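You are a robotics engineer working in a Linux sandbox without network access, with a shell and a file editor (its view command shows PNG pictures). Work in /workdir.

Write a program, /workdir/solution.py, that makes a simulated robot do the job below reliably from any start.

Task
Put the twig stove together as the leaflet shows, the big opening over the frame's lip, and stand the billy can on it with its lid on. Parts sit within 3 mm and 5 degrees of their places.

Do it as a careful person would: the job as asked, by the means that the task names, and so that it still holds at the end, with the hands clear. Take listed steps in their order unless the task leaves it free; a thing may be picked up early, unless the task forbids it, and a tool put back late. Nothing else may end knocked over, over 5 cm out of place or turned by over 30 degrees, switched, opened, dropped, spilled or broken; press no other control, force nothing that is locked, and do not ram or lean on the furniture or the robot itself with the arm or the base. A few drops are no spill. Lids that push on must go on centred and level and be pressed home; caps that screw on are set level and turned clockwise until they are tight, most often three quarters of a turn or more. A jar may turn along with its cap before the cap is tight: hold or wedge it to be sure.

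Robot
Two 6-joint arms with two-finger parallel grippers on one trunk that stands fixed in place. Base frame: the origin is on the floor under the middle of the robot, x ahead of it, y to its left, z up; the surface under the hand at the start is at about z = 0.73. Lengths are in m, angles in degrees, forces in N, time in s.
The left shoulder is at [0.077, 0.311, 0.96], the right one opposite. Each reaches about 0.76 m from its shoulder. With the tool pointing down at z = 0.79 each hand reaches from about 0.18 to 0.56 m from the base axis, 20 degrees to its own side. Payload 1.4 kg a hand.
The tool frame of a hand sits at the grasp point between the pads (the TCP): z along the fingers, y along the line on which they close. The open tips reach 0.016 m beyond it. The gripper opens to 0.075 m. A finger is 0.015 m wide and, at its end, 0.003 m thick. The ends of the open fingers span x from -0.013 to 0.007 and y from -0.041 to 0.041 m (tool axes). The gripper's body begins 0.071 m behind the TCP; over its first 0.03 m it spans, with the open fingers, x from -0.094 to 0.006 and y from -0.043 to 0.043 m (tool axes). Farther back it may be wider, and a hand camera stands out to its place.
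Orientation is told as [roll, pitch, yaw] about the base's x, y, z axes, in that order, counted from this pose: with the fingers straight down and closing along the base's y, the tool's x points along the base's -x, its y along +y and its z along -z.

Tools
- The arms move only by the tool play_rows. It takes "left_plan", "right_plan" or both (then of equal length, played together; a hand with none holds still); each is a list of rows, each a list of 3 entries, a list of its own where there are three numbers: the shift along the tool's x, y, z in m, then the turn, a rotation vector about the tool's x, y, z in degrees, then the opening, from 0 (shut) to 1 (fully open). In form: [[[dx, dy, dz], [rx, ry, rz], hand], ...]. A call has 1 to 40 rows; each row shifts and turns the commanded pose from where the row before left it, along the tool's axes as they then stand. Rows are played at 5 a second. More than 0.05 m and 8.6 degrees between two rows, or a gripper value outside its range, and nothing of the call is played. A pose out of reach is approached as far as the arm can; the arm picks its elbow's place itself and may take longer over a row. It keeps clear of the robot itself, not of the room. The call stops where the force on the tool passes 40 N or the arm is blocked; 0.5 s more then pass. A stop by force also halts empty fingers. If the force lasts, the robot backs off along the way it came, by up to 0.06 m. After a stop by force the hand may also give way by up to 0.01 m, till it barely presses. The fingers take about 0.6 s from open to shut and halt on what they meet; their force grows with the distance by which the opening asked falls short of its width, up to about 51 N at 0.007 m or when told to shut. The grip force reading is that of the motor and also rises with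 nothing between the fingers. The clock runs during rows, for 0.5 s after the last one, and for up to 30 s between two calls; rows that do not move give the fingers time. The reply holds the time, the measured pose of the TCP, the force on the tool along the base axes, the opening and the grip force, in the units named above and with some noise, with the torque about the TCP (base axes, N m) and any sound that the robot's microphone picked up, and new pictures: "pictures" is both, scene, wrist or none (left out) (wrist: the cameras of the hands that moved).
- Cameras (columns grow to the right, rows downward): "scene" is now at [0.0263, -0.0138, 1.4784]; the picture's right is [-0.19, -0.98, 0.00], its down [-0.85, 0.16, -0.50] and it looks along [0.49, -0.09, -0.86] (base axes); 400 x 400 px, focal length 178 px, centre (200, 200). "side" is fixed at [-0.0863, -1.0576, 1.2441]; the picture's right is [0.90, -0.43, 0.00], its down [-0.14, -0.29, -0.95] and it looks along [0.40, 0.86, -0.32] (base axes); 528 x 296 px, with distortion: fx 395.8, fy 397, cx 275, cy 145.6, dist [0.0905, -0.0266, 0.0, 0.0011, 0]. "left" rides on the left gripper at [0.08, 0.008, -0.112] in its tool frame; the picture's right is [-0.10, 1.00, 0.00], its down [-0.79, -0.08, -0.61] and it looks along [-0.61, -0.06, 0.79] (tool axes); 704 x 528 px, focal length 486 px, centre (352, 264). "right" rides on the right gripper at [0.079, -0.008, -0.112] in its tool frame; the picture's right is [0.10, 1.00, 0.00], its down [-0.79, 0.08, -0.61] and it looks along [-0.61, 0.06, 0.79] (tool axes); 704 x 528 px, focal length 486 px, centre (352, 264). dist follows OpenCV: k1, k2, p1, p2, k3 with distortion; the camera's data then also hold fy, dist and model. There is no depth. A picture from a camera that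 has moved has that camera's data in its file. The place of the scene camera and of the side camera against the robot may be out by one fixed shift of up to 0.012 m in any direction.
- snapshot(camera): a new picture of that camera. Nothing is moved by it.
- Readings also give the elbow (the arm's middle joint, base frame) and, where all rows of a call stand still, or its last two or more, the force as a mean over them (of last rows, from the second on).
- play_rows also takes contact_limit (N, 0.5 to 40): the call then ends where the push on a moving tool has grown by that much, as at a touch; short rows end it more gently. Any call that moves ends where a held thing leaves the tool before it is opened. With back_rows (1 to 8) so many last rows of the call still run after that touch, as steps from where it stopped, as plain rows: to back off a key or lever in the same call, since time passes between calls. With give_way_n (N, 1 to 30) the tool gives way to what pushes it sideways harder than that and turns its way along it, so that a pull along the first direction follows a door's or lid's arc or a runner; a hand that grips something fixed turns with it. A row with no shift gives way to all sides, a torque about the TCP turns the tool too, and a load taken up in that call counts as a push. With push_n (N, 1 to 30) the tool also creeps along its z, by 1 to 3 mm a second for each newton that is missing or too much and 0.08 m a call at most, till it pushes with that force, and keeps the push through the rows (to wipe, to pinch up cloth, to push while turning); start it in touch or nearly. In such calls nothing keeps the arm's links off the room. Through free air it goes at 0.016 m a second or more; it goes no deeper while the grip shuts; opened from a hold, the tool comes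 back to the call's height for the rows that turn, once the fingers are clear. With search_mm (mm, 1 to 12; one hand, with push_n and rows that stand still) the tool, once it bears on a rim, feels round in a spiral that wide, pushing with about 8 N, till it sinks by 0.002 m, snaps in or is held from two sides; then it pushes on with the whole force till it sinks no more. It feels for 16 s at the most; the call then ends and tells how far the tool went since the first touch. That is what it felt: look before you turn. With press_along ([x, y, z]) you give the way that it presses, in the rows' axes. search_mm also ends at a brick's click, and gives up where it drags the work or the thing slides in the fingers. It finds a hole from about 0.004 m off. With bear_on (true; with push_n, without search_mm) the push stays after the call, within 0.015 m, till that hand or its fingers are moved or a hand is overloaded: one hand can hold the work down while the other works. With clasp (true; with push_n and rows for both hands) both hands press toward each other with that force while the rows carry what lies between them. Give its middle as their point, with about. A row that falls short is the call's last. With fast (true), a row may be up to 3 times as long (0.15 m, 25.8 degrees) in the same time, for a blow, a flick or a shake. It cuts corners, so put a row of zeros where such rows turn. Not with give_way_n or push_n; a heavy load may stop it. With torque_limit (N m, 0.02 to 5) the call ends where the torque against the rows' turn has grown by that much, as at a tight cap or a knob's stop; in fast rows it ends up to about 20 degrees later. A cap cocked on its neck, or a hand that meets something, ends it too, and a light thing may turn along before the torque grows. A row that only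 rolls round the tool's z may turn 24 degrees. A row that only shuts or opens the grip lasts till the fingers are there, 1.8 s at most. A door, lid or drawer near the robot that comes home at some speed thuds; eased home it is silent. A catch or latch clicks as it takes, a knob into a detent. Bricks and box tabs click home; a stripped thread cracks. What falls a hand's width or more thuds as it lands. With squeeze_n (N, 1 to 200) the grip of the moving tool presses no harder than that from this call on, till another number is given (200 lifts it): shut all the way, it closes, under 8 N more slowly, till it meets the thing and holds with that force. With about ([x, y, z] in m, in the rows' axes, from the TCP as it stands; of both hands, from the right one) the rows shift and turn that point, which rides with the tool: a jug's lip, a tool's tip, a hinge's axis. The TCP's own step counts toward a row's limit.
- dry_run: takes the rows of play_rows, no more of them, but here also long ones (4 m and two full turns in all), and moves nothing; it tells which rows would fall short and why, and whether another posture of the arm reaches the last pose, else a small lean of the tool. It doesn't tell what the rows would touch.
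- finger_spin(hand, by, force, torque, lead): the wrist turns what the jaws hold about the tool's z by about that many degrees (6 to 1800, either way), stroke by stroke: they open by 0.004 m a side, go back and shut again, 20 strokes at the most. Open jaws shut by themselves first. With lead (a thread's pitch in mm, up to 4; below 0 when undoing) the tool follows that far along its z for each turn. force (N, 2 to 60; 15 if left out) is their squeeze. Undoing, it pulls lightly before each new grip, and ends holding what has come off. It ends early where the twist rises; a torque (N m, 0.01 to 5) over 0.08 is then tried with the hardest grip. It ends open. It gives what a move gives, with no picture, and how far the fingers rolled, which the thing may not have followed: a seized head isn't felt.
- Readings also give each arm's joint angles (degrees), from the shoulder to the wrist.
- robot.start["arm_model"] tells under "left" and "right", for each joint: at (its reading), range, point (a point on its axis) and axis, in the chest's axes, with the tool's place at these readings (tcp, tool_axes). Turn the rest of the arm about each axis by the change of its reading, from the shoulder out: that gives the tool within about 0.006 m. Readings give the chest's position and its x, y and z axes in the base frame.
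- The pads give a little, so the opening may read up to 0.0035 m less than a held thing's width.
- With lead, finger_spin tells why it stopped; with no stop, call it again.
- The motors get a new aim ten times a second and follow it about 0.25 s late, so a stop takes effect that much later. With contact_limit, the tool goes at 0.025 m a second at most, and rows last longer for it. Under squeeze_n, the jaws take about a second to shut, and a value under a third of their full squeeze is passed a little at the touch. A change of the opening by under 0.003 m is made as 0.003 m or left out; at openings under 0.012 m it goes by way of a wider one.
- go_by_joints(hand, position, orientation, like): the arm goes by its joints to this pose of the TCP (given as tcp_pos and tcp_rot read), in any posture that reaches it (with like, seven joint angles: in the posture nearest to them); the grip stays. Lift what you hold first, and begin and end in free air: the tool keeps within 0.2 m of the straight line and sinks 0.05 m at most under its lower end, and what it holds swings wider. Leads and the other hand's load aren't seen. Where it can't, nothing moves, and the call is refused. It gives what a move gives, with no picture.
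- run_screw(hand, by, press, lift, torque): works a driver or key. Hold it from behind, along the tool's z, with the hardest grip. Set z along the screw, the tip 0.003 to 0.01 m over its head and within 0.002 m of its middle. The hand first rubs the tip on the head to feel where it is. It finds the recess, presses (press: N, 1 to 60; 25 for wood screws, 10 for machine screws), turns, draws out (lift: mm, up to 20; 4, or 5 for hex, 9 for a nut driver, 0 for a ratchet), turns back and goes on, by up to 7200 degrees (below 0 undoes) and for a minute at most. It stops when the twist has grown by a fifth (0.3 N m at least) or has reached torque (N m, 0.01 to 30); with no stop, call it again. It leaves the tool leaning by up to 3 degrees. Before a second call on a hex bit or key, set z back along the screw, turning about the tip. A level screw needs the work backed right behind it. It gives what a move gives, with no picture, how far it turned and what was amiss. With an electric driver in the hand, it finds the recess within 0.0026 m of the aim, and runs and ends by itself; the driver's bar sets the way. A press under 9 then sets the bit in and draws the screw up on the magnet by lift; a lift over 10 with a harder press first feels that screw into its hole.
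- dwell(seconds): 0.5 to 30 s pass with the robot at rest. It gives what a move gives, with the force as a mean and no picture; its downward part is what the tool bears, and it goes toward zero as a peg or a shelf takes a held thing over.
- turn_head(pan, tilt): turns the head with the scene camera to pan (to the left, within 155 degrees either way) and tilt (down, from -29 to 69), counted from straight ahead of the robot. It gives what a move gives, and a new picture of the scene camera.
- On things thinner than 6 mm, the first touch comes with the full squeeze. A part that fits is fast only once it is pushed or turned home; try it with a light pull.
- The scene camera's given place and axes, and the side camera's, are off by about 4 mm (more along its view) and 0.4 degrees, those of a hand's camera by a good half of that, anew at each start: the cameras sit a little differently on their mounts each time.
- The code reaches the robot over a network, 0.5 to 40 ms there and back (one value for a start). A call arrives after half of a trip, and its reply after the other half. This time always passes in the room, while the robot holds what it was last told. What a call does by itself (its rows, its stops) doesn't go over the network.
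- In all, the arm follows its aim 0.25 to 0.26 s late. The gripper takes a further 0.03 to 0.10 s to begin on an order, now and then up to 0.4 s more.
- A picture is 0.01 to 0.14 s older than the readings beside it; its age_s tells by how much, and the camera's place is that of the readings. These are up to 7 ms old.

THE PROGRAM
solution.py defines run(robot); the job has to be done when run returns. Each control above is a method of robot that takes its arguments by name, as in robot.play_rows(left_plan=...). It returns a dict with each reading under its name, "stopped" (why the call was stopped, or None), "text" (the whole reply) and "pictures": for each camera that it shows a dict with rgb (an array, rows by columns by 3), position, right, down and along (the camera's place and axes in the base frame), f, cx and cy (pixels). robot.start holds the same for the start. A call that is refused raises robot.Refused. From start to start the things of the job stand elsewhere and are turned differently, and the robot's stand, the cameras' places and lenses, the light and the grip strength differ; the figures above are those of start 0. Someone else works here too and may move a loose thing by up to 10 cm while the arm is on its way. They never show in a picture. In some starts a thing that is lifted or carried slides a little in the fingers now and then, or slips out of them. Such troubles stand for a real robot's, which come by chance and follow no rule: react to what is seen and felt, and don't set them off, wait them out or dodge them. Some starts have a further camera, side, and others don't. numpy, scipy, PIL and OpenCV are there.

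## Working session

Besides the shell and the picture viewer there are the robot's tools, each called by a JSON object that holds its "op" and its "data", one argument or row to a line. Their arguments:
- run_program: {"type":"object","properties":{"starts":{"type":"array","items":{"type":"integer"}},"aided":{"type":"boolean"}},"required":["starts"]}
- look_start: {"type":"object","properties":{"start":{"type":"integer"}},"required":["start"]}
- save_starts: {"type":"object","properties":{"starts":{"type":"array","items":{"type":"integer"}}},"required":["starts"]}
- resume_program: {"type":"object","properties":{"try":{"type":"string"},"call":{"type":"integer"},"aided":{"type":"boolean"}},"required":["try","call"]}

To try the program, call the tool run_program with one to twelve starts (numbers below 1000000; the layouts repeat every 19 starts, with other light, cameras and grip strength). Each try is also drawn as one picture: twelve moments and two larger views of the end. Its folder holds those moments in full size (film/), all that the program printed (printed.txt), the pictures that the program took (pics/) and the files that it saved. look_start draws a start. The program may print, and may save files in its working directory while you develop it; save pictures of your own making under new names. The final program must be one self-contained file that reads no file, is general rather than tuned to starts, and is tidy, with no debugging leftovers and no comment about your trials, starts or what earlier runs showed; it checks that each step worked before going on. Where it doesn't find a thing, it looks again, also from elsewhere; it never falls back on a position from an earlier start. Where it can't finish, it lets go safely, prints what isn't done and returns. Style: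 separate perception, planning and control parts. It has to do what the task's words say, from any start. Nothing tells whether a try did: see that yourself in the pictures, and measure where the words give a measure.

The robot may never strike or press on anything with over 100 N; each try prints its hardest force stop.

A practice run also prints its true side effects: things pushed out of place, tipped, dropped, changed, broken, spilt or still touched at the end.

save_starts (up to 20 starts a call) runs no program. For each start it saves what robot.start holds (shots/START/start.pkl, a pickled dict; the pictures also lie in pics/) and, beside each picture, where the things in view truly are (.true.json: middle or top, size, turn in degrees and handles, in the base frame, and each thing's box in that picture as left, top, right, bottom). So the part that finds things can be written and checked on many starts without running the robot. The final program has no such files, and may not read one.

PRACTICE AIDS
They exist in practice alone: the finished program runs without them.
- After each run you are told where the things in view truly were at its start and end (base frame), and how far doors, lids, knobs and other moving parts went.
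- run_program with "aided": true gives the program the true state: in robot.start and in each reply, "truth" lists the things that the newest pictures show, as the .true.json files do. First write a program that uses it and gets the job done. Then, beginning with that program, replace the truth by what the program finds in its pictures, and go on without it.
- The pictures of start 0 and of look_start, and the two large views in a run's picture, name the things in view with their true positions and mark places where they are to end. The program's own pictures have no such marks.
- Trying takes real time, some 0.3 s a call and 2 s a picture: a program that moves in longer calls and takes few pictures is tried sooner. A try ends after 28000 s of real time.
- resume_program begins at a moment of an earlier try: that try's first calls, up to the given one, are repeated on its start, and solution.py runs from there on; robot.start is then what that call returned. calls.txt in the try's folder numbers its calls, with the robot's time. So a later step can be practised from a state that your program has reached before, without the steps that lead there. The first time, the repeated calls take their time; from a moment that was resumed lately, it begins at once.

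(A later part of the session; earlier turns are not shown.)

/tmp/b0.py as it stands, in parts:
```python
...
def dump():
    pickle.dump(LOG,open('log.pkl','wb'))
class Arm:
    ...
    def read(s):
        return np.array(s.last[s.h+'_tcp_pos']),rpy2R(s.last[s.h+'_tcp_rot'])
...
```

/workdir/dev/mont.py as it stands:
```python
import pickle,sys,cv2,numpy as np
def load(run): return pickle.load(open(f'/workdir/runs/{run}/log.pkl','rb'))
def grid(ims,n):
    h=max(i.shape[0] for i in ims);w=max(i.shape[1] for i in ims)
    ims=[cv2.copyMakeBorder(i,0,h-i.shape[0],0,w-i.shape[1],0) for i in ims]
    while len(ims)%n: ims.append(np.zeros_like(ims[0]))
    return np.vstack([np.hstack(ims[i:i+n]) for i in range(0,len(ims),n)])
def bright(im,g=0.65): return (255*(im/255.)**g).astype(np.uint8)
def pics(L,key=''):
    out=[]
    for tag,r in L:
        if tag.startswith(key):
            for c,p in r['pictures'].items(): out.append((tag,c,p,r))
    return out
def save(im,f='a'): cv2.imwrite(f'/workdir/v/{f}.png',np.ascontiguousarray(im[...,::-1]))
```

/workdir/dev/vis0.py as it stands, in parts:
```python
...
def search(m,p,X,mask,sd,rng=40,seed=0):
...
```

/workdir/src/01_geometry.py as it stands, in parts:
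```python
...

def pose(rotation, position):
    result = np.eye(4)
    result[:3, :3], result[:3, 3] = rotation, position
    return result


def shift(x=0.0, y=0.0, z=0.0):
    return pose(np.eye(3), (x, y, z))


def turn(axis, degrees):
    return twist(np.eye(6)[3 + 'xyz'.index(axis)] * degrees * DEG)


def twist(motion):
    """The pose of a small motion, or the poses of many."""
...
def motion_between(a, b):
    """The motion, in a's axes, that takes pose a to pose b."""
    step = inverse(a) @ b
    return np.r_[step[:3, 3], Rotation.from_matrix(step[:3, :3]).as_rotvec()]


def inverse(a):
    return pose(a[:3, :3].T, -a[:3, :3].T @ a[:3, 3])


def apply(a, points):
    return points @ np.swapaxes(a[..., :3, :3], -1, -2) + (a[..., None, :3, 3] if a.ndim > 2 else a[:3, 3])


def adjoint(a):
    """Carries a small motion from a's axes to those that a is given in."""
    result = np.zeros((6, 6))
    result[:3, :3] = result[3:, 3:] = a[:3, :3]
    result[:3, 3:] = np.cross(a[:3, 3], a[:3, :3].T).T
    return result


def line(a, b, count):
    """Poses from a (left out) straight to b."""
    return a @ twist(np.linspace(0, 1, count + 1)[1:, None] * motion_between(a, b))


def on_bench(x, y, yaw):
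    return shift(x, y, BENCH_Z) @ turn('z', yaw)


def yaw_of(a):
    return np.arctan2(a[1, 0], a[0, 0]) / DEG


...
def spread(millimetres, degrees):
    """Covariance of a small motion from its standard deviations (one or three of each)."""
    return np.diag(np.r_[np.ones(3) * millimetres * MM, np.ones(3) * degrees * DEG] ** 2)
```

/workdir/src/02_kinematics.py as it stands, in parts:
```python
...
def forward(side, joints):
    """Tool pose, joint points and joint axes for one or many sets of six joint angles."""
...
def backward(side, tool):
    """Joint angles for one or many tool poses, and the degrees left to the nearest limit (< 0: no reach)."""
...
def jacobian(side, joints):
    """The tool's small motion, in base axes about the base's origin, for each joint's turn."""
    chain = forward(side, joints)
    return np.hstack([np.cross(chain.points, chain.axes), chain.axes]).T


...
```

```bash
cd /workdir/src
cat > 03_shapes.py <<'EOF'

# ======================================================================================================
# The kit: shapes (in mm here, in m once built) and the places that the leaflet shows
# ======================================================================================================

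class Shape:
    """A thing's edges for the cameras, and its bulk for sight lines and clearance."""

    def __init__(self, symmetry=1):
        self.symmetry = symmetry
        self.points, self.directions = np.zeros((0, 3)), np.zeros((0, 3))
        self.boxes, self.rounds = np.zeros((0, 3, 2)), []

    def edges(self, corners, closed=False):
        corners = np.array(list(corners) + list(corners[:1]) * closed, float) * MM
        for a, b in zip(corners, corners[1:]):
            length = np.linalg.norm(b - a)
            count = max(1, round(length / (3 * MM)))
            self.points = np.vstack([self.points, a + (b - a) * (np.arange(count)[:, None] + 0.5) / count])
            self.directions = np.vstack([self.directions, np.tile((b - a) / length, (count, 1))])

    def circle(self, centre, radius, axes=(0, 1)):
        angles = np.linspace(0, 2 * np.pi, max(12, round(2 * radius)), endpoint=False)[:, None]
        u, v = np.eye(3)[list(axes)]
        outward, along = np.cos(angles) * u + np.sin(angles) * v, np.cos(angles) * v - np.sin(angles) * u
        self.points = np.vstack([self.points, (centre + radius * outward) * MM])
        self.directions = np.vstack([self.directions, along])

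    def bulk(self, x, y, z):
        self.boxes = np.vstack([self.boxes, np.sort([[x, y, z]]) * MM])

    def box(self, x, y, z):
        self.bulk(x, y, z)
        plan = [(x[0], y[0]), (x[1], y[0]), (x[1], y[1]), (x[0], y[1])]
        for height in z:
            self.edges([(*corner, height) for corner in plan], closed=True)
        for corner in plan:
            self.edges([(*corner, height) for height in z])

    def cylinder(self, radius, z, hollow=False):
        self.rounds.append((radius * MM, z[0] * MM, z[1] * MM, hollow))
        for height in z:
            self.circle((0, 0, height), radius)

    def outline(self, eye):
        """Edge points and their directions, with the flanks of round parts as seen from eye."""
        points, directions = [self.points], [self.directions]
        for radius, low, high, _ in self.rounds:
            heights = np.arange(low + 3 * MM, high - 2 * MM, 2 * MM)[:, None]
            half = np.arccos(radius / max(np.hypot(*eye[:2]), radius))
            for angle in np.arctan2(eye[1], eye[0]) + np.array([-half, half]):
                points.append(radius * np.array([np.cos(angle), np.sin(angle), 0]) + heights * (0, 0, 1))
                directions.append(0 * heights + (0, 0, 1))
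        return np.vstack(points), np.vstack(directions)

    def hides(self, eye, points):
        """Which points the shape hides from eye."""
        rays = eye - points
        rays[abs(rays) < 1e-9] = 1e-9
        inside = 0.1 * MM
        low = (self.boxes[:, :, 0] + inside - points[:, None]) / rays[:, None]
        high = (self.boxes[:, :, 1] - inside - points[:, None]) / rays[:, None]
        enter, leave = np.minimum(low, high).max(2), np.maximum(low, high).min(2)
        hidden = ((enter < leave) & (leave > 0) & (enter < 1)).any(1)
        for radius, bottom, top, hollow in self.rounds:
            square = (rays[:, :2] ** 2).sum(1)
            middle = -(rays[:, :2] * points[:, :2]).sum(1) / square
            reach = middle ** 2 - ((points[:, :2] ** 2).sum(1) - (radius - inside) ** 2) / square
            walls = middle + np.sqrt(np.maximum(reach, 0)) * [[-1], [1]]
            ends = np.sort(([[bottom + inside], [top - inside]] - points[:, 2]) / rays[:, 2], 0)
            if hollow:
                met = ((walls > np.maximum(ends[0], 0)) & (walls < np.minimum(ends[1], 1))).any(0)
            else:
                met = np.maximum(np.maximum(walls[0], ends[0]), 0) < np.minimum(np.minimum(walls[1], ends[1]), 1)
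            hidden |= met & (reach > 0)
        return hidden

    def distance(self, points):
        """Distance of points from the bulk, below 0 inside it."""
        beyond = [np.maximum(box[:, 0] - points, points - box[:, 1]) for box in self.boxes]
        for radius, bottom, top, _ in self.rounds:
            beyond.append(np.stack([np.hypot(points[..., 0], points[..., 1]) - radius,
                                    np.maximum(bottom - points[..., 2], points[..., 2] - top)], -1))
        return np.min([np.linalg.norm(np.maximum(b, 0), axis=-1) + np.minimum(b.max(-1), 0) for b in beyond], 0)

    def skeleton(self, gap=0.014):
        """Edge points that lie about gap apart."""
        cells = np.round(self.points / gap)
        outer_first = np.argsort(-np.linalg.norm(self.points - self.points.mean(0), axis=1))
        return self.points[outer_first[np.unique(cells[outer_first], axis=0, return_index=True)[1]]]


def frame_shape():
    shape = Shape()
    shape.box((-62, 62), (-62, 62), (8, 12))
    for a, b in itertools.product((-1, 1), repeat=2):
        shape.bulk((45 * a, 59 * a), (45 * b, 59 * b), (12, 99))
        for x, y in ((59, 59), (59, 45), (45, 59), (45, 45), (45, 50.6), (45, 53.4), (50.6, 45), (53.4, 45)):
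            shape.edges([(a * x, b * y, 14), (a * x, b * y, 96)])
        for z in (12, 100):
            shape.edges([(45 * a, 59 * b, z), (59 * a, 59 * b, z), (59 * a, 45 * b, z)])
    shape.box((-39, 39), (-98, -95), (8, 19.5))
    shape.bulk((-39, 39), (-98, -62), (8, 10))
    for x, z in itertools.product((-39, 39), (8, 10)):
        shape.edges([(x, -95, z), (x, -62, z)])
    return shape


def grate_shape():
    shape = Shape(symmetry=2)
    for y in range(-39, 40, 13):
        shape.box((-49, 49), (y - 4, y + 4), (15, 17.5))
    for x in (-41.5, 41.5):
        shape.box((x - 1.5, x + 1.5), (-49, 49), (0, 15))
    shape.box((-3.1, 3.1), (-13, 13), (17.5, 37.6))
    return shape


def plate_shape(feed):
    shape = Shape(symmetry=2)
    notch = ((-4, 100), (-1.7, 97.5), (-1.7, 92), (1.7, 92), (1.7, 97.5), (4, 100))
    top = [] if feed else [(middle + x, z) for middle in (-24, 24) for x, z in notch]
    for y in (-1, 1):
        shape.edges([(x, y, z) for x, z in [(-49.5, 0), (-49.5, 100), *top, (49.5, 100), (49.5, 0)]], closed=True)
    if feed:
        for z in (30, 74):
            shape.edges([(-25, 0, z), (25, 0, z)])
        for x in (-30, 30):
            shape.edges([(x, 0, 35), (x, 0, 69)])
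    for x, z in itertools.product(range(-32, 33, 16), (10,) if feed else (10, 78)):
        shape.circle((x, 0, z), 3.7, axes=(0, 2))
    shape.bulk((-49.5, 49.5), (-1, 1), (0, 100))
    return shape


def bar_shape():
    shape = Shape(symmetry=2)
    half = [(54, 0), (57.5, -6), (64, -6), (64, 24)]
    for y in (-1, 1):
        shape.edges([(x, y, z) for x, z in half + [(-x, z) for x, z in half[::-1]]], closed=True)
    shape.bulk((-64, 64), (-1, 1), (0, 24))
    return shape


def can_shape():
    shape = Shape()
    shape.cylinder(44, (0, 68), hollow=True)
    for z in (3, 68):
        shape.circle((0, 0, z), 41.5)
    shape.box((44, 84.5), (-6.5, 6.5), (44, 56))
    return shape


def lid_shape():
    shape = Shape(symmetry=0)
    shape.cylinder(45, (5, 8))
    shape.cylinder(9.5, (16, 30))
    return shape


def block_shape(width, depth, height, symmetry):
    shape = Shape(symmetry)
    shape.box((-width / 2, width / 2), (-depth / 2, depth / 2), (0, height))
    return shape


FRAME, GRATE, BAR, CAN, LID = frame_shape(), grate_shape(), bar_shape(), can_shape(), lid_shape()
FEED_PLATE, VENT_PLATE = plate_shape(feed=True), plate_shape(feed=False)
RACK, REST = block_shape(125, 190, 22, symmetry=1), block_shape(80, 70, 16, symmetry=2)

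RACK_SLOTS = [shift(0, y * MM, 6 * MM) @ turn('x', 2.6) for y in (-74.6, -24.6, 25.4, 75.4)]
REST_SLOTS = [shift(0, y * MM, 8 * MM) for y in (-21, 21)]

EOF
cat > 04_vision.py <<'EOF'

# ======================================================================================================
# Perception: fitting edge models to one picture
# ======================================================================================================

Edges = namedtuple('Edges', 'points pixels normals slopes owners')
Fit = namedtuple('Fit', 'pose information pull hits count owners')

ORIENTATIONS = 8
EDGE_NOISE = 0.7
INDEPENDENT_POINTS = 40
CHANCE_HITS = 0.3


def camera_pose(picture):
    u, _, v = np.linalg.svd(np.array([picture['right'], picture['down'], picture['along']]).T)
    return pose(u @ v, picture['position'])


def project(picture, points):
    """Pixels of points that are given in the camera's axes."""
    depth = np.maximum(points[..., 2:], 0.01)
    return points[..., :2] / depth * picture['f'] + (picture['cx'] - 0.5, picture['cy'] - 0.5)


def free_view(picture, mount, opening):
    """The part of a hand camera's picture that its own gripper leaves free."""
    free = np.ones(picture['rgb'].shape[:2], np.uint8)
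    finger = np.array([(8, -1, 17), (-9, -1, 17), (8, 4, 17), (-9, 4, 17), (9, 13, -40), (9, 25, -66),
                       (9, -1, -66), (-60, -1, -66), (-60, 25, -66)]) * MM + (0, opening * FULL_OPENING / 2, 0)
    body = np.array(list(itertools.product((-90, 9), (-48, 48), (-66, -110)))) * MM
    for part in (finger, finger * (1, -1, 1), body):
        corners = project(picture, apply(inverse(mount), part))
        cv2.fillConvexPoly(free, cv2.convexHull(corners.astype(np.int32)), 0)
    return cv2.erode(free, np.ones((13, 13), np.uint8), borderValue=0) > 0


def visible_edges(picture, free, place, members, blocked):
    """The edge points that a camera sees of a rigid group.

    place is the group's pose in the camera's axes, members are (shape, pose in the group), and blocked
    tells for points in the camera's axes whether something else hides them.
    """
    eye = inverse(place)[:3, 3]
    outlines = [shape.outline(apply(inverse(at), eye)) for shape, at in members]
    points = np.vstack([apply(at, p) for (p, _), (_, at) in zip(outlines, members)])
    directions = np.vstack([d @ at[:3, :3].T for (_, d), (_, at) in zip(outlines, members)])
    owners = np.repeat(np.arange(len(members)), [len(p) for p, _ in outlines])
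    seen = apply(place, points)
    pixels = project(picture, seen)
    tangents = project(picture, apply(place, points + directions * MM)) - pixels
    lengths = np.linalg.norm(tangents, axis=1) + 1e-9
    keep = ((seen[:, 2] > 0.03) & (lengths * seen[:, 2] > 0.25 * MM * picture['f'])
            & (pixels > 0).all(1) & (pixels < free.shape[::-1]).all(1))
    keep[keep] = free[pixels[keep, 1].astype(int), pixels[keep, 0].astype(int)]
    for shape, at in members:
        keep[keep] = ~shape.hides(apply(inverse(at), eye), apply(inverse(at), points[keep]))
    keep[keep] = ~blocked(seen[keep])
    normals = tangents[keep, ::-1] * (-1, 1) / lengths[keep, None]
    seen = seen[keep]
    across = np.column_stack([normals, -(normals * seen[:, :2]).sum(1) / seen[:, 2]]) * picture['f'] / seen[:, 2:]
    across = across @ place[:3, :3]
    slopes = np.hstack([across, np.cross(points[keep], across)])
    return Edges(points[keep], pixels[keep], normals, slopes, owners[keep])


def edge_information(slopes, weights):
    """Weights of edge points as measurements; neighbours share their errors, so they count for less."""
    weights = weights * min(1, INDEPENDENT_POINTS / (weights.sum() + 1e-9)) / EDGE_NOISE ** 2
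    return slopes.T @ (slopes * weights[:, None]), weights


class Photo:
    """A hand camera's picture, prepared for finding edge models in it."""

    def __init__(self, picture, free):
        self.picture, self.free = picture, free
        image = picture['rgb'].astype(np.float32)
        self.image = cv2.GaussianBlur(np.log(image + 0.35 * np.median(image)), (0, 0), 0.7)
        self.random = np.random.default_rng(0)
        self.levels = self._edge_maps()

    def _edge_maps(self):
        """How edge-like each pixel is for each orientation, at four degrees of blur."""
        gx, gy = (cv2.Sobel(self.image, cv2.CV_32F, *order, scale=1 / 8) for order in ((1, 0), (0, 1)))
        xx, xy, yy = (cv2.blur(cv2.transform(g, np.full((1, 3), 1 / 3)), (3, 3)) for g in (gx * gx, gx * gy, gy * gy))
        angles = np.arange(ORIENTATIONS) * np.pi / ORIENTATIONS
        across = [np.sqrt(np.maximum(c * c * xx + 2 * c * s * xy + s * s * yy, 0))
                  for c, s in zip(np.cos(angles).tolist(), np.sin(angles).tolist())]
        pyramids = []
        for k in range(ORIENTATIONS):
            strength = np.maximum(across[k] - across[k - ORIENTATIONS // 2], 0) * self.free
            pyramid = [strength / (strength + 0.03)]
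            for _ in range(3):
                pyramid.append(cv2.pyrDown(pyramid[-1]))
            pyramids.append([np.pad(cv2.GaussianBlur(m, (0, 0), 0.7) - 0.7 * cv2.GaussianBlur(m, (0, 0), 3), 1)
                             for m in pyramid])
        return [np.array(maps) for maps in zip(*pyramids)]

    def _scores(self, edges, places, level):
        maps = self.levels[level]
        bins = np.round(np.arctan2(edges.normals[:, 1], edges.normals[:, 0]) / np.pi * ORIENTATIONS).astype(int)
        pixels = project(self.picture, apply(places.astype(np.float32), edges.points.astype(np.float32)))
        cells = np.clip(pixels / 2 ** level + 1.5, 0, np.array(maps.shape[:0:-1]) - 1).astype(int)
        return maps[bins % ORIENTATIONS, cells[..., 1], cells[..., 0]].mean(1)

    def _draw(self, covariance, count):
        return self.random.normal(size=(count, 6)) @ np.linalg.cholesky(covariance).T

    def _search(self, edges, place, covariance, modes):
        """Poses near place at which the edges fit well, with their scores: a coarse to fine random search."""
        total = len(edges.points)
        edges = Edges(*(column[::max(1, total // 130)] for column in edges))
        metric = edges.slopes.T @ edges.slopes / len(edges.points)
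        prior = np.linalg.inv(covariance)
        start = int(np.clip(np.log2(np.sqrt(np.trace(metric @ covariance)) / 2.5), 0, 2))
        volume = np.sqrt(np.linalg.det(np.eye(6) + covariance @ metric / 4 ** start))
        motions = self._draw(covariance, int(np.clip(30 * volume, 300, 6000)))
        motions = motions[np.argsort(-self._scores(edges, place @ twist(motions), start))]
        found = []
        while len(motions) and len(found) < modes:
            best, apart = motions[:1], motions - motions[0]
            motions = motions[((apart @ metric) * apart).sum(1) > 4 ** (start + 1)]
            for level in (start, start, max(start - 1, 0), max(start - 1, 0), 0):
                steps = self._draw(np.linalg.inv(metric / 4 ** level / 0.7 + prior), 160)
                trials = np.vstack([best, best[np.arange(160) % len(best)] + steps])
                scores = self._scores(edges, place @ twist(trials), level) - 0.002 * ((trials @ prior) * trials).sum(1)
                best = trials[np.argsort(-scores)[:8]]
            found.append((scores.max() * np.sqrt(total), place @ twist(best[0])))
        return found

    def _nearest_edges(self, edges, blur):
        """For each edge point the offset to the picture's nearest edge, and that edge's weight."""
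        span = np.arange(-int(2.5 * blur) - 1.5, int(2.5 * blur) + 1.6, 0.5)
        profile = 0
        for along in range(-2, 3):
            centres = edges.pixels + along * edges.normals[:, ::-1] * (-1, 1)
            grid = (centres[:, None] + span[:, None] * edges.normals[:, None]).astype(np.float32)
            profile = profile + cv2.remap(self.image, grid, None, cv2.INTER_LINEAR, borderMode=cv2.BORDER_REPLICATE)
        slope = np.sqrt((((profile[:, 2:] - profile[:, :-2]) / 5) ** 2).mean(2))
        before, middle, after, span = slope[:, :-2], slope[:, 1:-1], slope[:, 2:], span[2:-2]
        merit = np.minimum(middle, 0.08) * (middle >= before) * (middle > after) * np.exp(-0.5 * (span / blur) ** 2)
        peak = np.arange(len(merit)), merit.argmax(1)
        vertex = 0.25 * (before - after)[peak] / ((before - 2 * middle + after)[peak] - 1e-9)
        weights = np.clip((middle[peak] - 0.007) / 0.025, 0, 1) * (merit[peak] > 0)
        return span[peak[1]] + np.clip(vertex, -0.5, 0.5), weights

    def _refine(self, edges_at, place, expected, covariance):
        prior = np.linalg.inv(covariance)
        for blur in (2.0, 1.4, 1.0, 1.0):
            edges = edges_at(place)
            if len(edges.points) < 12:
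                return None
            offsets, strengths = self._nearest_edges(edges, blur)
            motion, back = np.zeros(6), motion_between(place, expected)
            for _ in range(4):
                misses = offsets - edges.slopes @ motion
                information, weights = edge_information(edges.slopes, strengths / (1 + (misses / (0.5 * blur)) ** 2))
                motion = np.linalg.solve(information + prior, edges.slopes.T @ (weights * offsets) + prior @ back)
            place = place @ twist(motion)
        misses = offsets - edges.slopes @ motion
        hits = strengths * (abs(misses) < 1)
        return Fit(place, information, edges.slopes.T @ (weights * misses), hits, len(hits), edges.owners)

    def match(self, members, guesses, covariance, blocked):
        """The best fit of a rigid group near any of the guessed poses (camera's axes), or None."""
        def edges_at(place):
            return visible_edges(self.picture, self.free, place, members, blocked)

        found = []
        for guess in guesses:
            edges = edges_at(guess)
            if len(edges.points) >= 12:
                modes = 6 if len(guesses) == 1 else 2
                found += [(*mode, guess) for mode in self._search(edges, guess, covariance, modes)]
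        found.sort(key=lambda mode: -mode[0])
        fits = [self._refine(edges_at, place, guess, covariance) for _, place, guess in found[:2 + len(guesses) // 3]]
        return max(filter(None, fits), key=lambda fit: (fit.hits - CHANCE_HITS).sum(), default=None)

EOF
cat > /workdir/dev/lib.py <<'EOF'
import glob,sys,time,pickle
sys.path.insert(0,'/workdir/dev')
import mont
for _f in sorted(glob.glob('/workdir/src/0*.py')): exec(compile(open(_f).read(),_f,'exec'))
np.set_printoptions(suppress=True,precision=3,linewidth=170)
def rd(r,h): return pose(Rotation.from_euler('xyz',r[h+'_tcp_rot'],degrees=True).as_matrix(),r[h+'_tcp_pos'])@TOOL_DOWN
def overlay(pic,free,items,s=2,blocked=lambda p:np.zeros(len(p),bool)):
    im=cv2.resize(mont.bright(pic['rgb']),None,fx=s,fy=s,interpolation=cv2.INTER_CUBIC)
    for place,members in items:
        e=visible_edges(pic,free,place,members,blocked)
        for u,k in zip(e.pixels,e.normals):
            t=np.array([-k[1],k[0]]);a=((u+t+.5)*s-.5)*16;b=((u-t+.5)*s-.5)*16
            cv2.line(im,tuple(map(int,a)),tuple(map(int,b)),(255,0,0),1,cv2.LINE_AA,4)
    return im
OFF={'stove frame':(0,-.018),'billy can':(.0205,0),'feed plate':(0,-.0769)}
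def truth_pose(t): 
    return on_bench(*t['centre'][:2],t['yaw'])@shift(*(-np.array(OFF.get(t['name'],(0,0)))))
I4=np.eye(4)
GROUP={'stove frame':[(FRAME,I4)],'fire grate':[(GRATE,I4)],'billy can':[(CAN,I4)],'billy lid':[(LID,I4)],
 'plate holder':[(RACK,I4)]+[(VENT_PLATE if k else FEED_PLATE,RACK_SLOTS[k]) for k in range(4)],'bar rest':[(REST,I4)]+[(BAR,s) for s in REST_SLOTS]}
EOF
cd /workdir/dev; cat > /tmp/t.py <<'EOF'
from lib import *
L=mont.load('008_start9');L0=mont.load('009_start28');st=L0[0][1]
ims=[]
P=mont.pics(L,'pl')
for k,o in((0,.5),(1,.02),(5,1)):
    t,h,p,r=P[k];mount=inverse(rd(st,h))@camera_pose(st['pictures'][h])
    f=free_view(p,mount,o);im=mont.bright(p['rgb']);im[~f]=im[~f]*[1,.6,.6];ims.append(im)
mont.save(mont.grid(ims,3))
EOF
PYTHONPATH=. python3 /tmp/t.py
```

```text
Traceback (most recent call last):
  File "/tmp/t.py", line 1, in <module>
    from lib import *
  File "/workdir/dev/lib.py", line 3, in <module>
    import mont
  File "/workdir/dev/mont.py", line 1, in <module>
    import pickle,sys,cv2,numpy as np
ModuleNotFoundError: No module named 'cv2'
```

View /workdir/v/a.png

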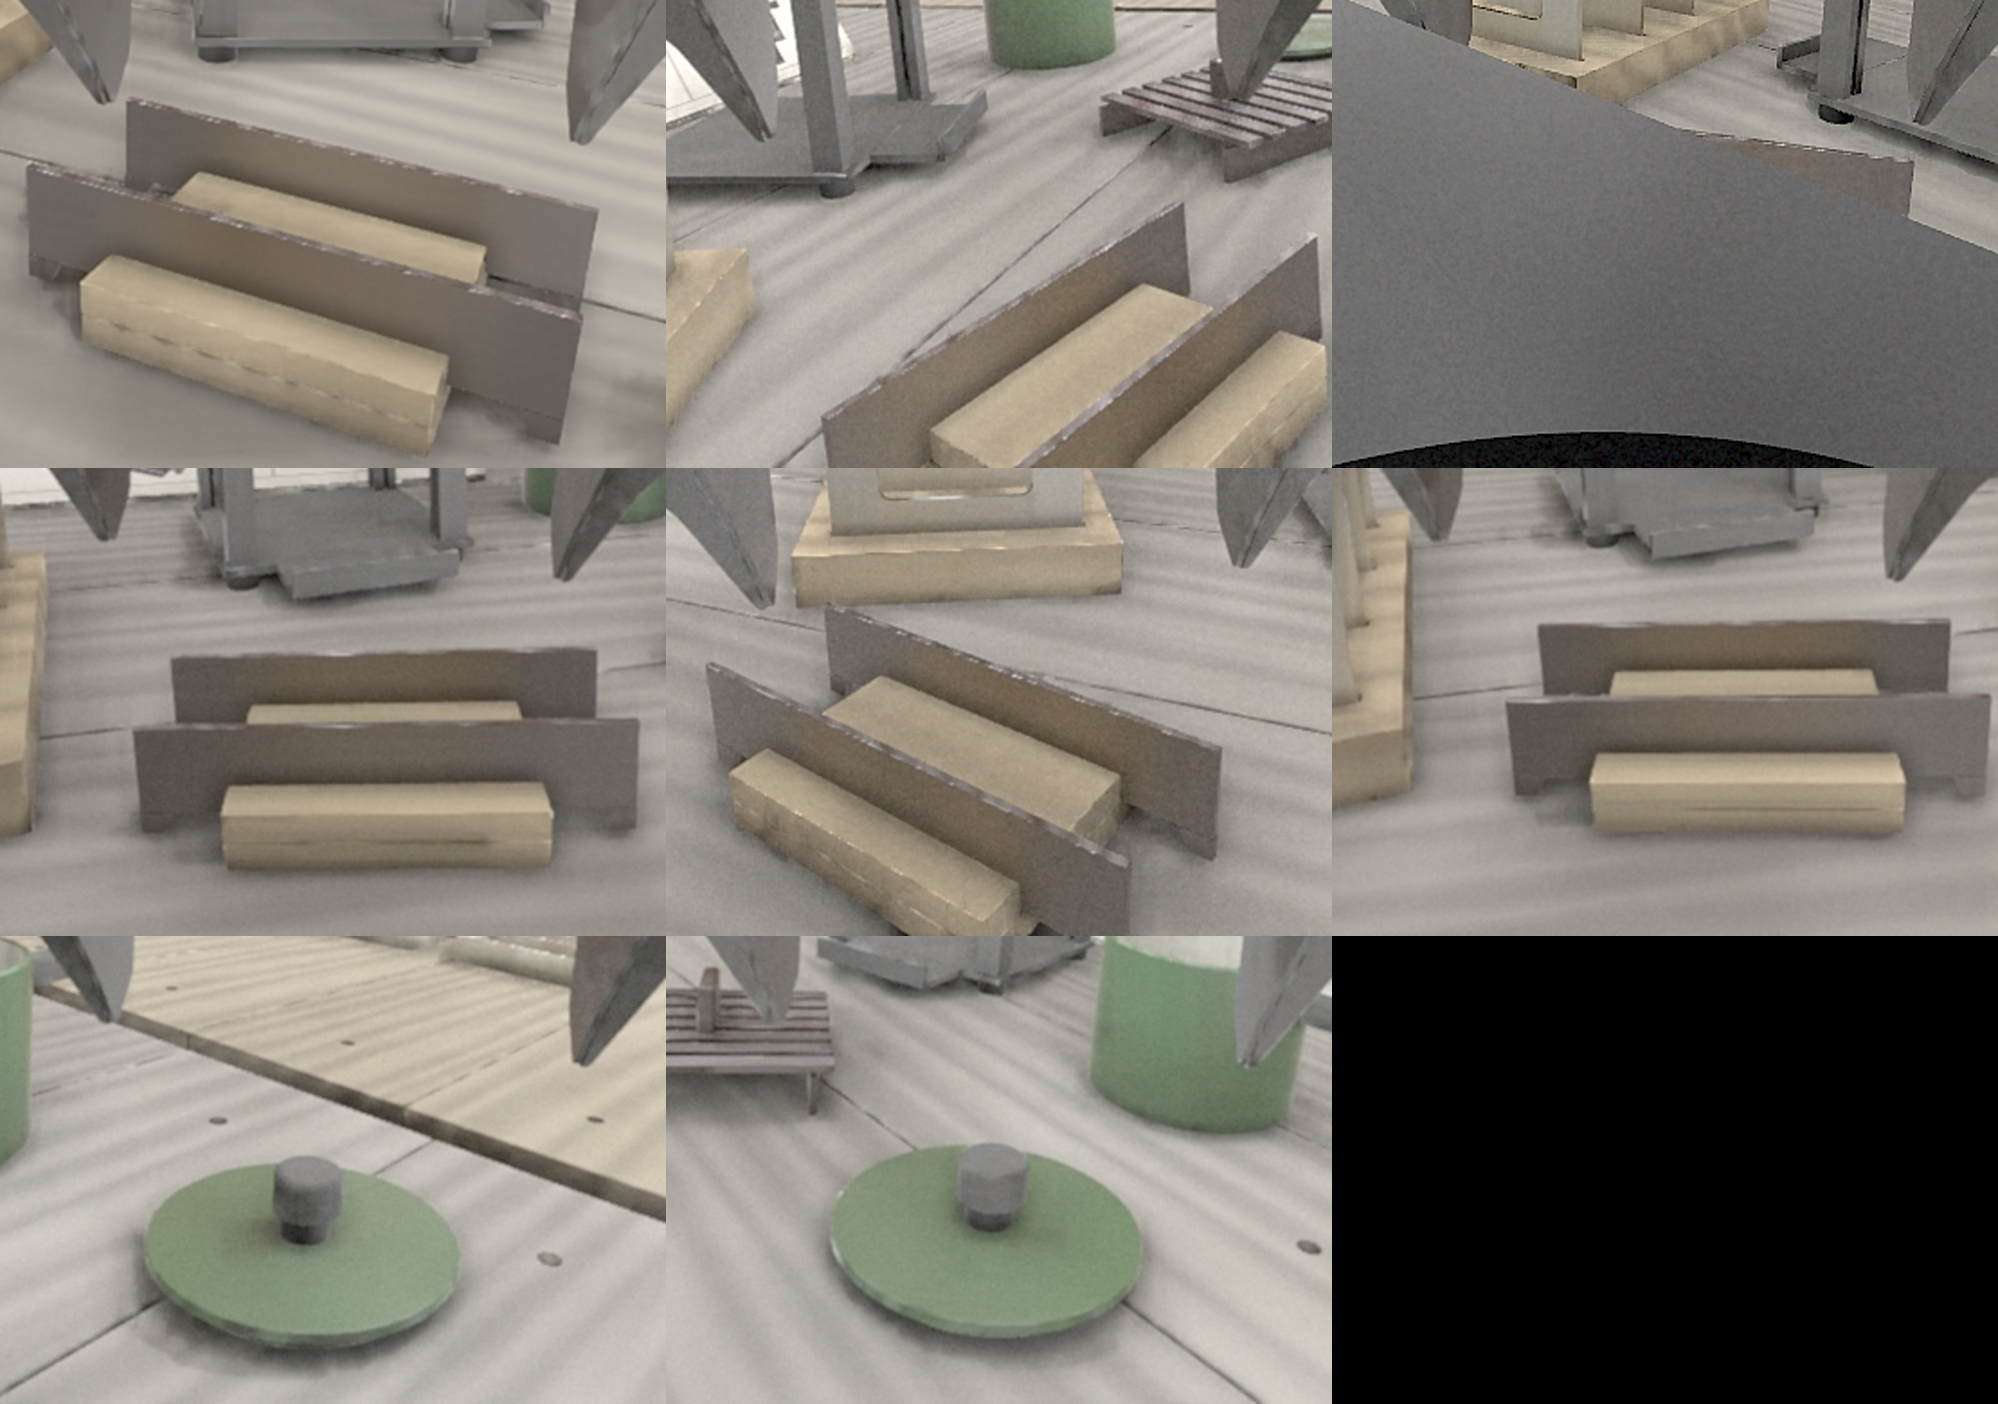

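```bash
cd /workdir/dev; cp /tmp/t.py u0.py; python3 u0.py; cat > u1.py <<'EOF'
from lib import *
import os
none=lambda p:np.zeros(len(p),bool)
rng=np.random.default_rng(1);res={};out=[]
for run in sorted(glob.glob('/workdir/runs/0[01][09]_*')):
    L=mont.load(os.path.basename(run));st=L[0][1];TR={}
    for t,r in L:
        for x in r.get('truth',[]): TR[x['name']]=x
        if t in GROUP and r['pictures']:
            h,p=list(r['pictures'].items())[0]
            n=t if t in TR else {'plate holder':'feed plate'}.get(t)
            if n not in TR: continue
            W=truth_pose(TR[n]);C=camera_pose(p)
            mount=inverse(rd(st,h))@camera_pose(st['pictures'][h])
            t0=time.time();ph=Photo(p,free_view(p,mount,1));t1=time.time()
            sym=GROUP[t][0][0].symmetry
            G=W@shift(*rng.normal(size=2)*.008)@turn('z',rng.uniform(0,15))
            gs=[inverse(C)@G@turn('z',a) for a in (np.arange(0,360/sym,15) if sym else [0])]
            f=ph.match(GROUP[t],gs,spread([16,16,10],[2,2,6]),none)
            if f is None: print(run[-7:],t,'none');continue
            d=motion_between(W,C@f.pose);e=np.r_[d[:3]/MM,d[3:]/DEG]
            yaw=(yaw_of(inverse(W)@C@f.pose)+180/max(sym,1))%(360/max(sym,1))-180/max(sym,1) if sym else 0
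            ok=abs(yaw)<6 and np.linalg.norm(e[:3])<45
            res.setdefault(t,[]).append((ok,f.hits.mean(),f.count,time.time()-t1))
            out.append((run,t,h,p,mount,f.pose,W,ok,f.hits.mean(),{k:v for k,v in r.items() if k!='pictures'}))
            if not ok: print(run[-7:],t,e[:3].round(),round(yaw),f.hits.mean().round(2),f.count)
print('prep',t1-t0)
for k,v in res.items():
    v=np.array(v);print(k,len(v),v[:,0].mean(),np.percentile(v[v[:,0]>0,1],[0,10,50,90]),np.median(v[:,2]),v[:,3].mean())
pickle.dump(out,open('/tmp/fits.pkl','wb'))
EOF
python3 u1.py
```

```text
start19 billy can [ 3.  1. -3.] -107 0.79 360
start23 billy can [ -4.  13. -14.] -83 0.87 290
start23 billy can [ -7.  13. -11.] -11 0.79 328
start25 billy can [-1.  1. -6.] -122 0.89 282
start26 stove frame [-19. -10.  23.] -93 0.73 739
start27 billy can [ 10. -16.   5.] 148 0.8 319
start27 billy can [  9. -15.   5.] -135 0.79 326
start29 billy can [ 2.  7. -1.] -154 0.69 287
start34 billy can [-4.  2. -1.] 88 0.87 302
start34 billy can [-3.  2.  2.] 118 0.88 321
start34 stove frame [-6.  1.  0.] -178 0.89 630
start34 stove frame [-3.  1.  1.] -178 0.87 704
start35 billy can [  6.   1. -18.] -142 0.75 276
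start35 stove frame [ 13.  -0. -16.] -179 0.78 734
start35 stove frame [ 8. 12. 15.] -180 0.82 787
start36 billy can [-5.  4. -1.] 63 0.8 307
start36 bar rest [-0. 21. 12.] -25 0.38 344
prep 0.12851524353027344
billy can 29 0.6206896551724138 [0.693 0.752 0.801 0.856] 326.0 1.2595483763464566
stove frame 64 0.921875 [0.752 0.821 0.872 0.92 ] 739.0 1.3024600818753242
plate holder 32 1.0 [0.737 0.758 0.844 0.912] 586.5 1.659356489777565
billy lid 12 1.0 [0.73  0.74  0.812 0.882] 163.0 0.10401342312494914
fire grate 12 1.0 [0.647 0.728 0.87  0.917] 830.5 0.675166646639506
bar rest 24 0.9583333333333334 [0.715 0.754 0.867 0.925] 342.5 0.8176479736963908
```

View /workdir/v/a.png

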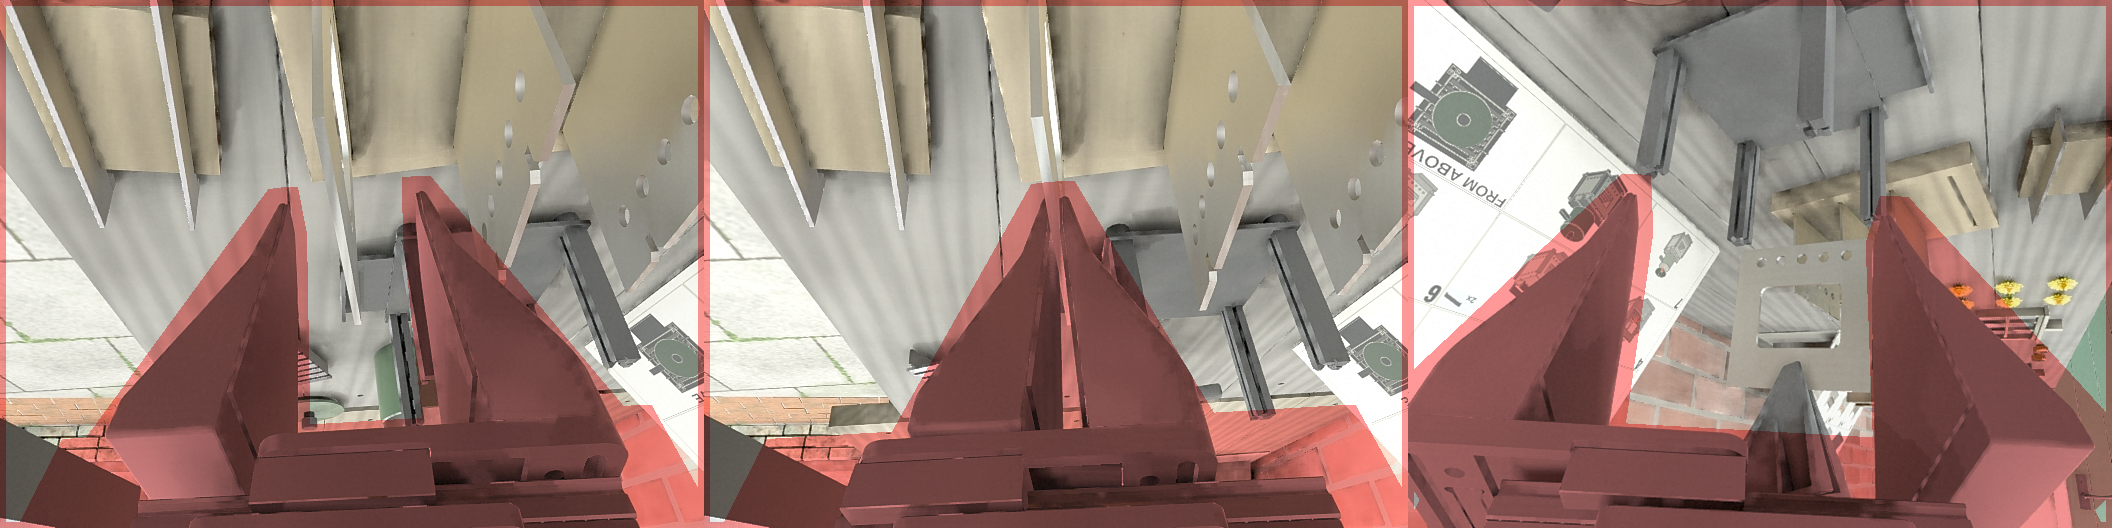

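```bash
cd /workdir/dev; cat > u2.py <<'EOF'
from lib import *
out=pickle.load(open('/tmp/fits.pkl','rb'))
none=lambda p:np.zeros(len(p),bool)
def can(q):
    s=Shape();s.cylinder(44,(q['z0'],68),hollow=True)
    s.circle((0,0,68),q['ri']);s.circle((0,0,q['zf']),q['rf'])
    s.box((44,q['hx']),(-q['hy'],q['hy']),(q['h0'],q['h1']));return [(s,I4)]
def lid(q):
    s=Shape();s.cylinder(45,(q['z0'],q['z1']));s.cylinder(q['r'],(q['k0'],30));return [(s,I4)]
def rest(q):
    s=Shape();half=[(q['t0'],0),(q['t1'],-q['th']),(q['t2'],-q['th']),(64,0),(64,24)]
    for y in(-1,1): s.edges([(x,y,z) for x,z in half+[(-x,z) for x,z in half[::-1]]],closed=True)
    s.bulk((-64,64),(-1,1),(0,24))
    return [(block_shape(80,70,q['Z'],2),I4)]+[(s,shift(0,a*q['y']*MM,q['z']*MM)) for a in(-1,1)]
def rack(q):
    def pl(feed):
        s=Shape();s.points=(FEED_PLATE if feed else VENT_PLATE).points;s.directions=(FEED_PLATE if feed else VENT_PLATE).directions;s.boxes=FEED_PLATE.boxes;return s
    return [(block_shape(q['X'],q['Y'],q['Z'],1),I4)]+[(pl(k==0),shift(0,((k-1.5)*50+q['dy'])*MM,q['z']*MM)@turn('x',q['lean'])) for k in range(4)]
def opt(name,make,q,steps=(1.5,.7,.3),n=12):
    obs=[]
    for run,t,h,p,mount,X,W,ok,qq,r in out:
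        if t==name and (ok or name=='billy can'):
            if not ok: X=X@turn('z',-yaw_of(inverse(W)@camera_pose(p)@X))
            obs.append([Photo(p,free_view(p,mount,1)),X])
    obs=obs[-n:]
    def score(q,keep=False):
        m=make(q);tot=0
        for o in obs:
            ph,X=o;f=ph._refine(lambda pl:visible_edges(ph.picture,ph.free,pl,m,none),X,X,spread(3,3))
            e=visible_edges(ph.picture,ph.free,f.pose,m,none);off,w=ph._nearest_edges(e,1.5);tot+=(w*np.exp(-.5*(off/.7)**2)).mean()
            if keep:o[1]=f.pose
        return tot/len(obs)
    for st in steps:
        b=score(q,True);b=score(q)
        for k in q:
            for sg in(1,-1):
                while True:
                    q2=dict(q);q2[k]+=sg*st;s=score(q2)
                    if s>b+1e-4: b=s;q=q2
                    else: break
        print(name,round(b,3),{k:round(v,2) for k,v in q.items()})
    return [overlay(ph.picture,ph.free,[(X,make(q))])[:560,350:1050] for ph,X in obs[-3:]]
ims=opt('billy can',can,dict(z0=0,ri=41.5,zf=3,rf=41.5,hx=84.5,hy=6.5,h0=44,h1=56),(3,1.5,.7,.3))
ims+=opt('billy lid',lid,dict(z0=5,z1=8,r=9.5,k0=16))
opt('bar rest',rest,dict(t0=54,t1=57.5,t2=64,th=6,Z=16,y=21,z=8),(1,.4,.2))
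opt('plate holder',rack,dict(X=125,Y=190,Z=22,dy=.4,z=6,lean=2.6),(.4,.2),n=8)
mont.save(cv2.resize(mont.grid(ims,3),None,fx=.75,fy=.75,interpolation=cv2.INTER_AREA))
EOF
python3 u2.py
```

```text
billy can 0.68 {'z0': 3, 'ri': 41.5, 'zf': 3, 'rf': 41.5, 'hx': 84.5, 'hy': 6.5, 'h0': 47, 'h1': 56}
billy can 0.683 {'z0': 1.5, 'ri': 41.5, 'zf': 3, 'rf': 41.5, 'hx': 84.5, 'hy': 6.5, 'h0': 47, 'h1': 56}
billy can 0.721 {'z0': 1.5, 'ri': 40.8, 'zf': 2.3, 'rf': 41.5, 'hx': 84.5, 'hy': 6.5, 'h0': 47, 'h1': 56}
billy can 0.742 {'z0': 2.4, 'ri': 41.1, 'zf': 2.9, 'rf': 41.2, 'hx': 84.8, 'hy': 6.5, 'h0': 46.7, 'h1': 55.7}
billy lid 0.72 {'z0': 5, 'z1': 8, 'r': 9.5, 'k0': 16}
billy lid 0.734 {'z0': 5, 'z1': 8, 'r': 10.2, 'k0': 16.7}
billy lid 0.744 {'z0': 5, 'z1': 8, 'r': 9.9, 'k0': 16.4}
bar rest 0.758 {'t0': 55, 't1': 57.5, 't2': 64, 'th': 6, 'Z': 16, 'y': 21, 'z': 8}
bar rest 0.769 {'t0': 55, 't1': 57.9, 't2': 64.4, 'th': 6.4, 'Z': 15.6, 'y': 21, 'z': 7.6}
bar rest 0.772 {'t0': 54.8, 't1': 57.9, 't2': 64.4, 'th': 6.2, 'Z': 15.4, 'y': 21, 'z': 7.4}
plate holder 0.722 {'X': 124.6, 'Y': 189.2, 'Z': 22, 'dy': 0.0, 'z': 6, 'lean': 2.2}
plate holder 0.723 {'X': 124.8, 'Y': 189.2, 'Z': 22, 'dy': 0.0, 'z': 6, 'lean': 2.4}
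```

View /workdir/v/a.png

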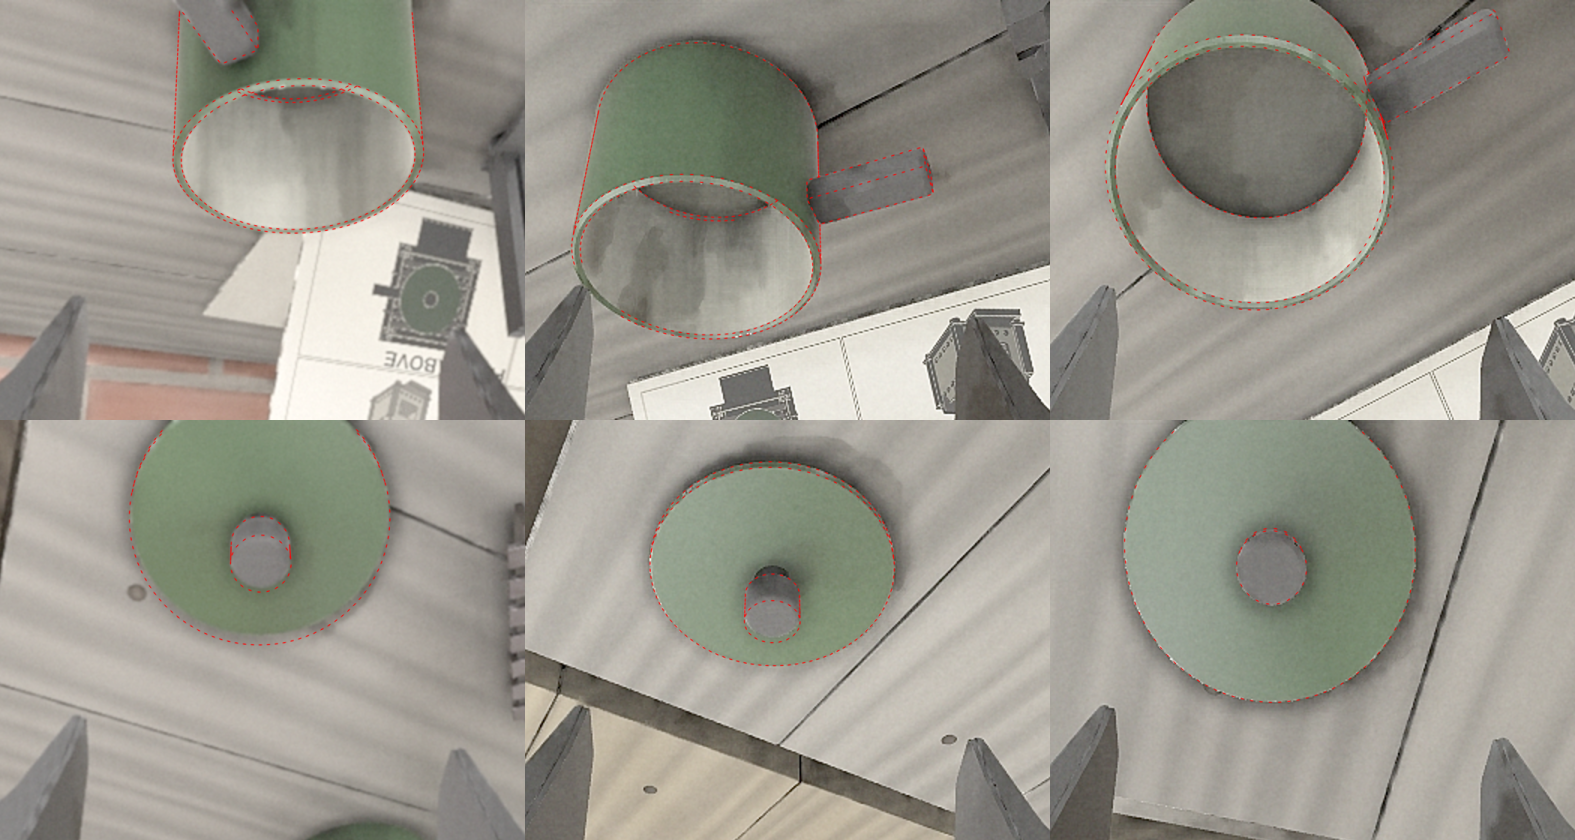

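```bash
cd /workdir/src; python3 - <<'EOF'
s=open('03_shapes.py').read()
s=s.replace("[(54, 0), (57.5, -6), (64, -6), (64, 24)]","[(55, 0), (58, -6), (64, -6), (64, 24)]")
s=s.replace("shape.cylinder(44, (0, 68), hollow=True)","shape.cylinder(44, (2, 68), hollow=True)").replace("shape.circle((0, 0, z), 41.5)","shape.circle((0, 0, z), 41.1)")
s=s.replace("shape.box((44, 84.5), (-6.5, 6.5), (44, 56))","shape.box((44, 84.8), (-6.5, 6.5), (46.5, 55.8))").replace("shape.cylinder(9.5, (16, 30))","shape.cylinder(9.9, (16.4, 30))")
s=s.replace("turn('x', 2.6) for y in (-74.6, -24.6, 25.4, 75.4)","turn('x', 2.4) for y in (-75, -25, 25, 75)").replace("shift(0, y * MM, 8 * MM) for y in (-21, 21)","shift(0, y * MM, 7.6 * MM) for y in (-21, 21)")
s=s.replace("block_shape(125, 190, 22, symmetry=1), block_shape(80, 70, 16, symmetry=2)","block_shape(124.8, 189.4, 22, symmetry=1), block_shape(80, 70, 15.6, symmetry=2)")
open('03_shapes.py','w').write(s)
EOF
cd ../dev; cat > u3.py <<'EOF'
from lib import *
from scipy.optimize import minimize
import os
out=pickle.load(open('/tmp/fits.pkl','rb'))
none=lambda p:np.zeros(len(p),bool)
def levers(h,q):
    c=forward(h,q);hand=apply(c.tool,np.array([-.04,0,-.12]));fore=c.points[2:4].mean(0)
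    f=lambda m:(np.cross(m-c.points,[0,0,-1])*c.axes).sum(1)
    l=f(hand);l[1:3]=.6*l[1:3]+.4*f(fore)[1:3];return l
D={}
logs={}
for run,t,h,p,mount,X,W,ok,qq,r in out:
    if not ok or t in('billy lid','billy can'): continue
    ph=Photo(p,free_view(p,mount,1));f=ph.match(GROUP[t],[X],spread(2,1),none)
    if run not in logs: logs[run]=[(tt,rr) for tt,rr in mont.load(os.path.basename(run)) if 'left_tcp_pos' in rr]
    L=logs[run];k=[i for i,(tt,rr) in enumerate(L) if rr['t']==r['t']][0]
    C=camera_pose(p);q=backward(h,C@inverse(mount))[0];side=np.sign(q-backward(h,rd(L[k-1][1],h))[0])
    Wm=C@f.pose
    if GROUP[t][0][0].symmetry==2 and abs(yaw_of(inverse(W)@Wm))>90: W=W@turn('z',180)
    z=motion_between(Wm,W);A=adjoint(inverse(Wm));J=A@jacobian(h,q)
    D.setdefault((run,h),[]).append(dict(z=z,J=J,M=A@adjoint(C),l=levers(h,q),s=side,R=np.linalg.inv(f.information)+spread(.15,.1),t=t))
pickle.dump(D,open('/tmp/cal.pkl','wb'))
EOF
python3 u3.py; cat > u4.py <<'EOF'
from lib import *
from scipy.optimize import minimize
D=pickle.load(open('/tmp/cal.pkl','rb'))
# per-arm params: off6, sag6, lash6, sgn6, mount6 ; means pooled
def build(obs):
    z=np.concatenate([o['z'] for o in obs]);n=len(obs)
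    A=np.vstack([np.hstack([o['J']*DEG,o['J']*o['l']*DEG,-o['J']*o['s']*DEG,o['J']*np.tanh(o['l']/.01)*DEG,o['M']*np.r_[[MM]*3,[DEG]*3]]) for o in obs])
    R=np.zeros((6*n,6*n));Js=np.zeros((6*n,6,n))
    for i,o in enumerate(obs):
        R[6*i:6*i+6,6*i:6*i+6]+=o['R'];Js[6*i:6*i+6,:,i]=o['J']*DEG
        for j,b in enumerate(obs):
            if b['t']==o['t']: R[6*i:6*i+6,6*j:6*j+6]+=spread([.4,.4,.1],[.05,.05,.3])
    return z,A,R,np.einsum('ajn,bjn->jab',Js,Js)
B=[build(o) for o in D.values()]
def nll(x,show=False):
    sd=np.exp(x[:30]);pl=np.exp(x[30:]);N=np.eye(30)*1e-2;N[:6,:6]=np.eye(6)*1e4;N[24:,24:]=np.eye(6)*1e4;b=0;tot=0
    for z,A,R,Q in B:
        C=A*sd**2@A.T+R+np.tensordot(pl**2,Q,1);Ci=np.linalg.inv(C);N=N+A.T@Ci@A;b=b+A.T@Ci@z;tot+=z@Ci@z+np.linalg.slogdet(C)[1]
    m=np.linalg.solve(N,b)
    if show: print('mean\n',m.reshape(5,6),'\n+-\n',np.sqrt(np.diag(np.linalg.inv(N))).reshape(5,6),'\nsd\n',sd.reshape(5,6),'\nplay',pl)
    return tot-m@b+((x-x0)**2).sum()*.3
x0=np.log(np.r_[[1]*6,[1]*6,[.05]*6,[.05]*6,[1.5]*3,[.2]*3,[.1]*6])
r=minimize(nll,x0,method='L-BFGS-B',options=dict(maxiter=40));nll(r.x,True)
EOF
python3 u4.py
```

```text
mean
 [[ 0.     0.    -0.     0.    -0.    -0.   ]
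 [ 0.     0.531  3.99   4.762  6.604 -0.011]
 [ 0.061 -0.002 -0.041 -0.019  0.021  0.026]
 [ 0.     0.141 -1.07   0.017 -0.037 -1.131]
 [ 0.     0.     0.    -0.001 -0.    -0.   ]] 
+-
 [[ 0.01   0.01   0.01   0.01   0.01   0.01 ]
 [10.     0.451  2.541  2.201  7.292 10.   ]
 [ 0.022  0.026  0.032  0.032  0.024  0.023]
 [10.     0.29   0.566  0.123  0.125  6.279]
 [ 0.01   0.01   0.01   0.01   0.01   0.01 ]] 
sd
 [[0.953 1.217 1.174 2.518 1.565 2.171]
 [1.    0.433 4.297 0.801 1.115 1.   ]
 [0.037 0.045 0.02  0.024 0.02  0.017]
 [0.05  0.05  0.05  0.04  0.139 0.05 ]
 [1.913 3.607 4.477 0.169 0.146 0.512]] 
play [0.139 0.179 0.026 0.177 0.105 0.021]
```

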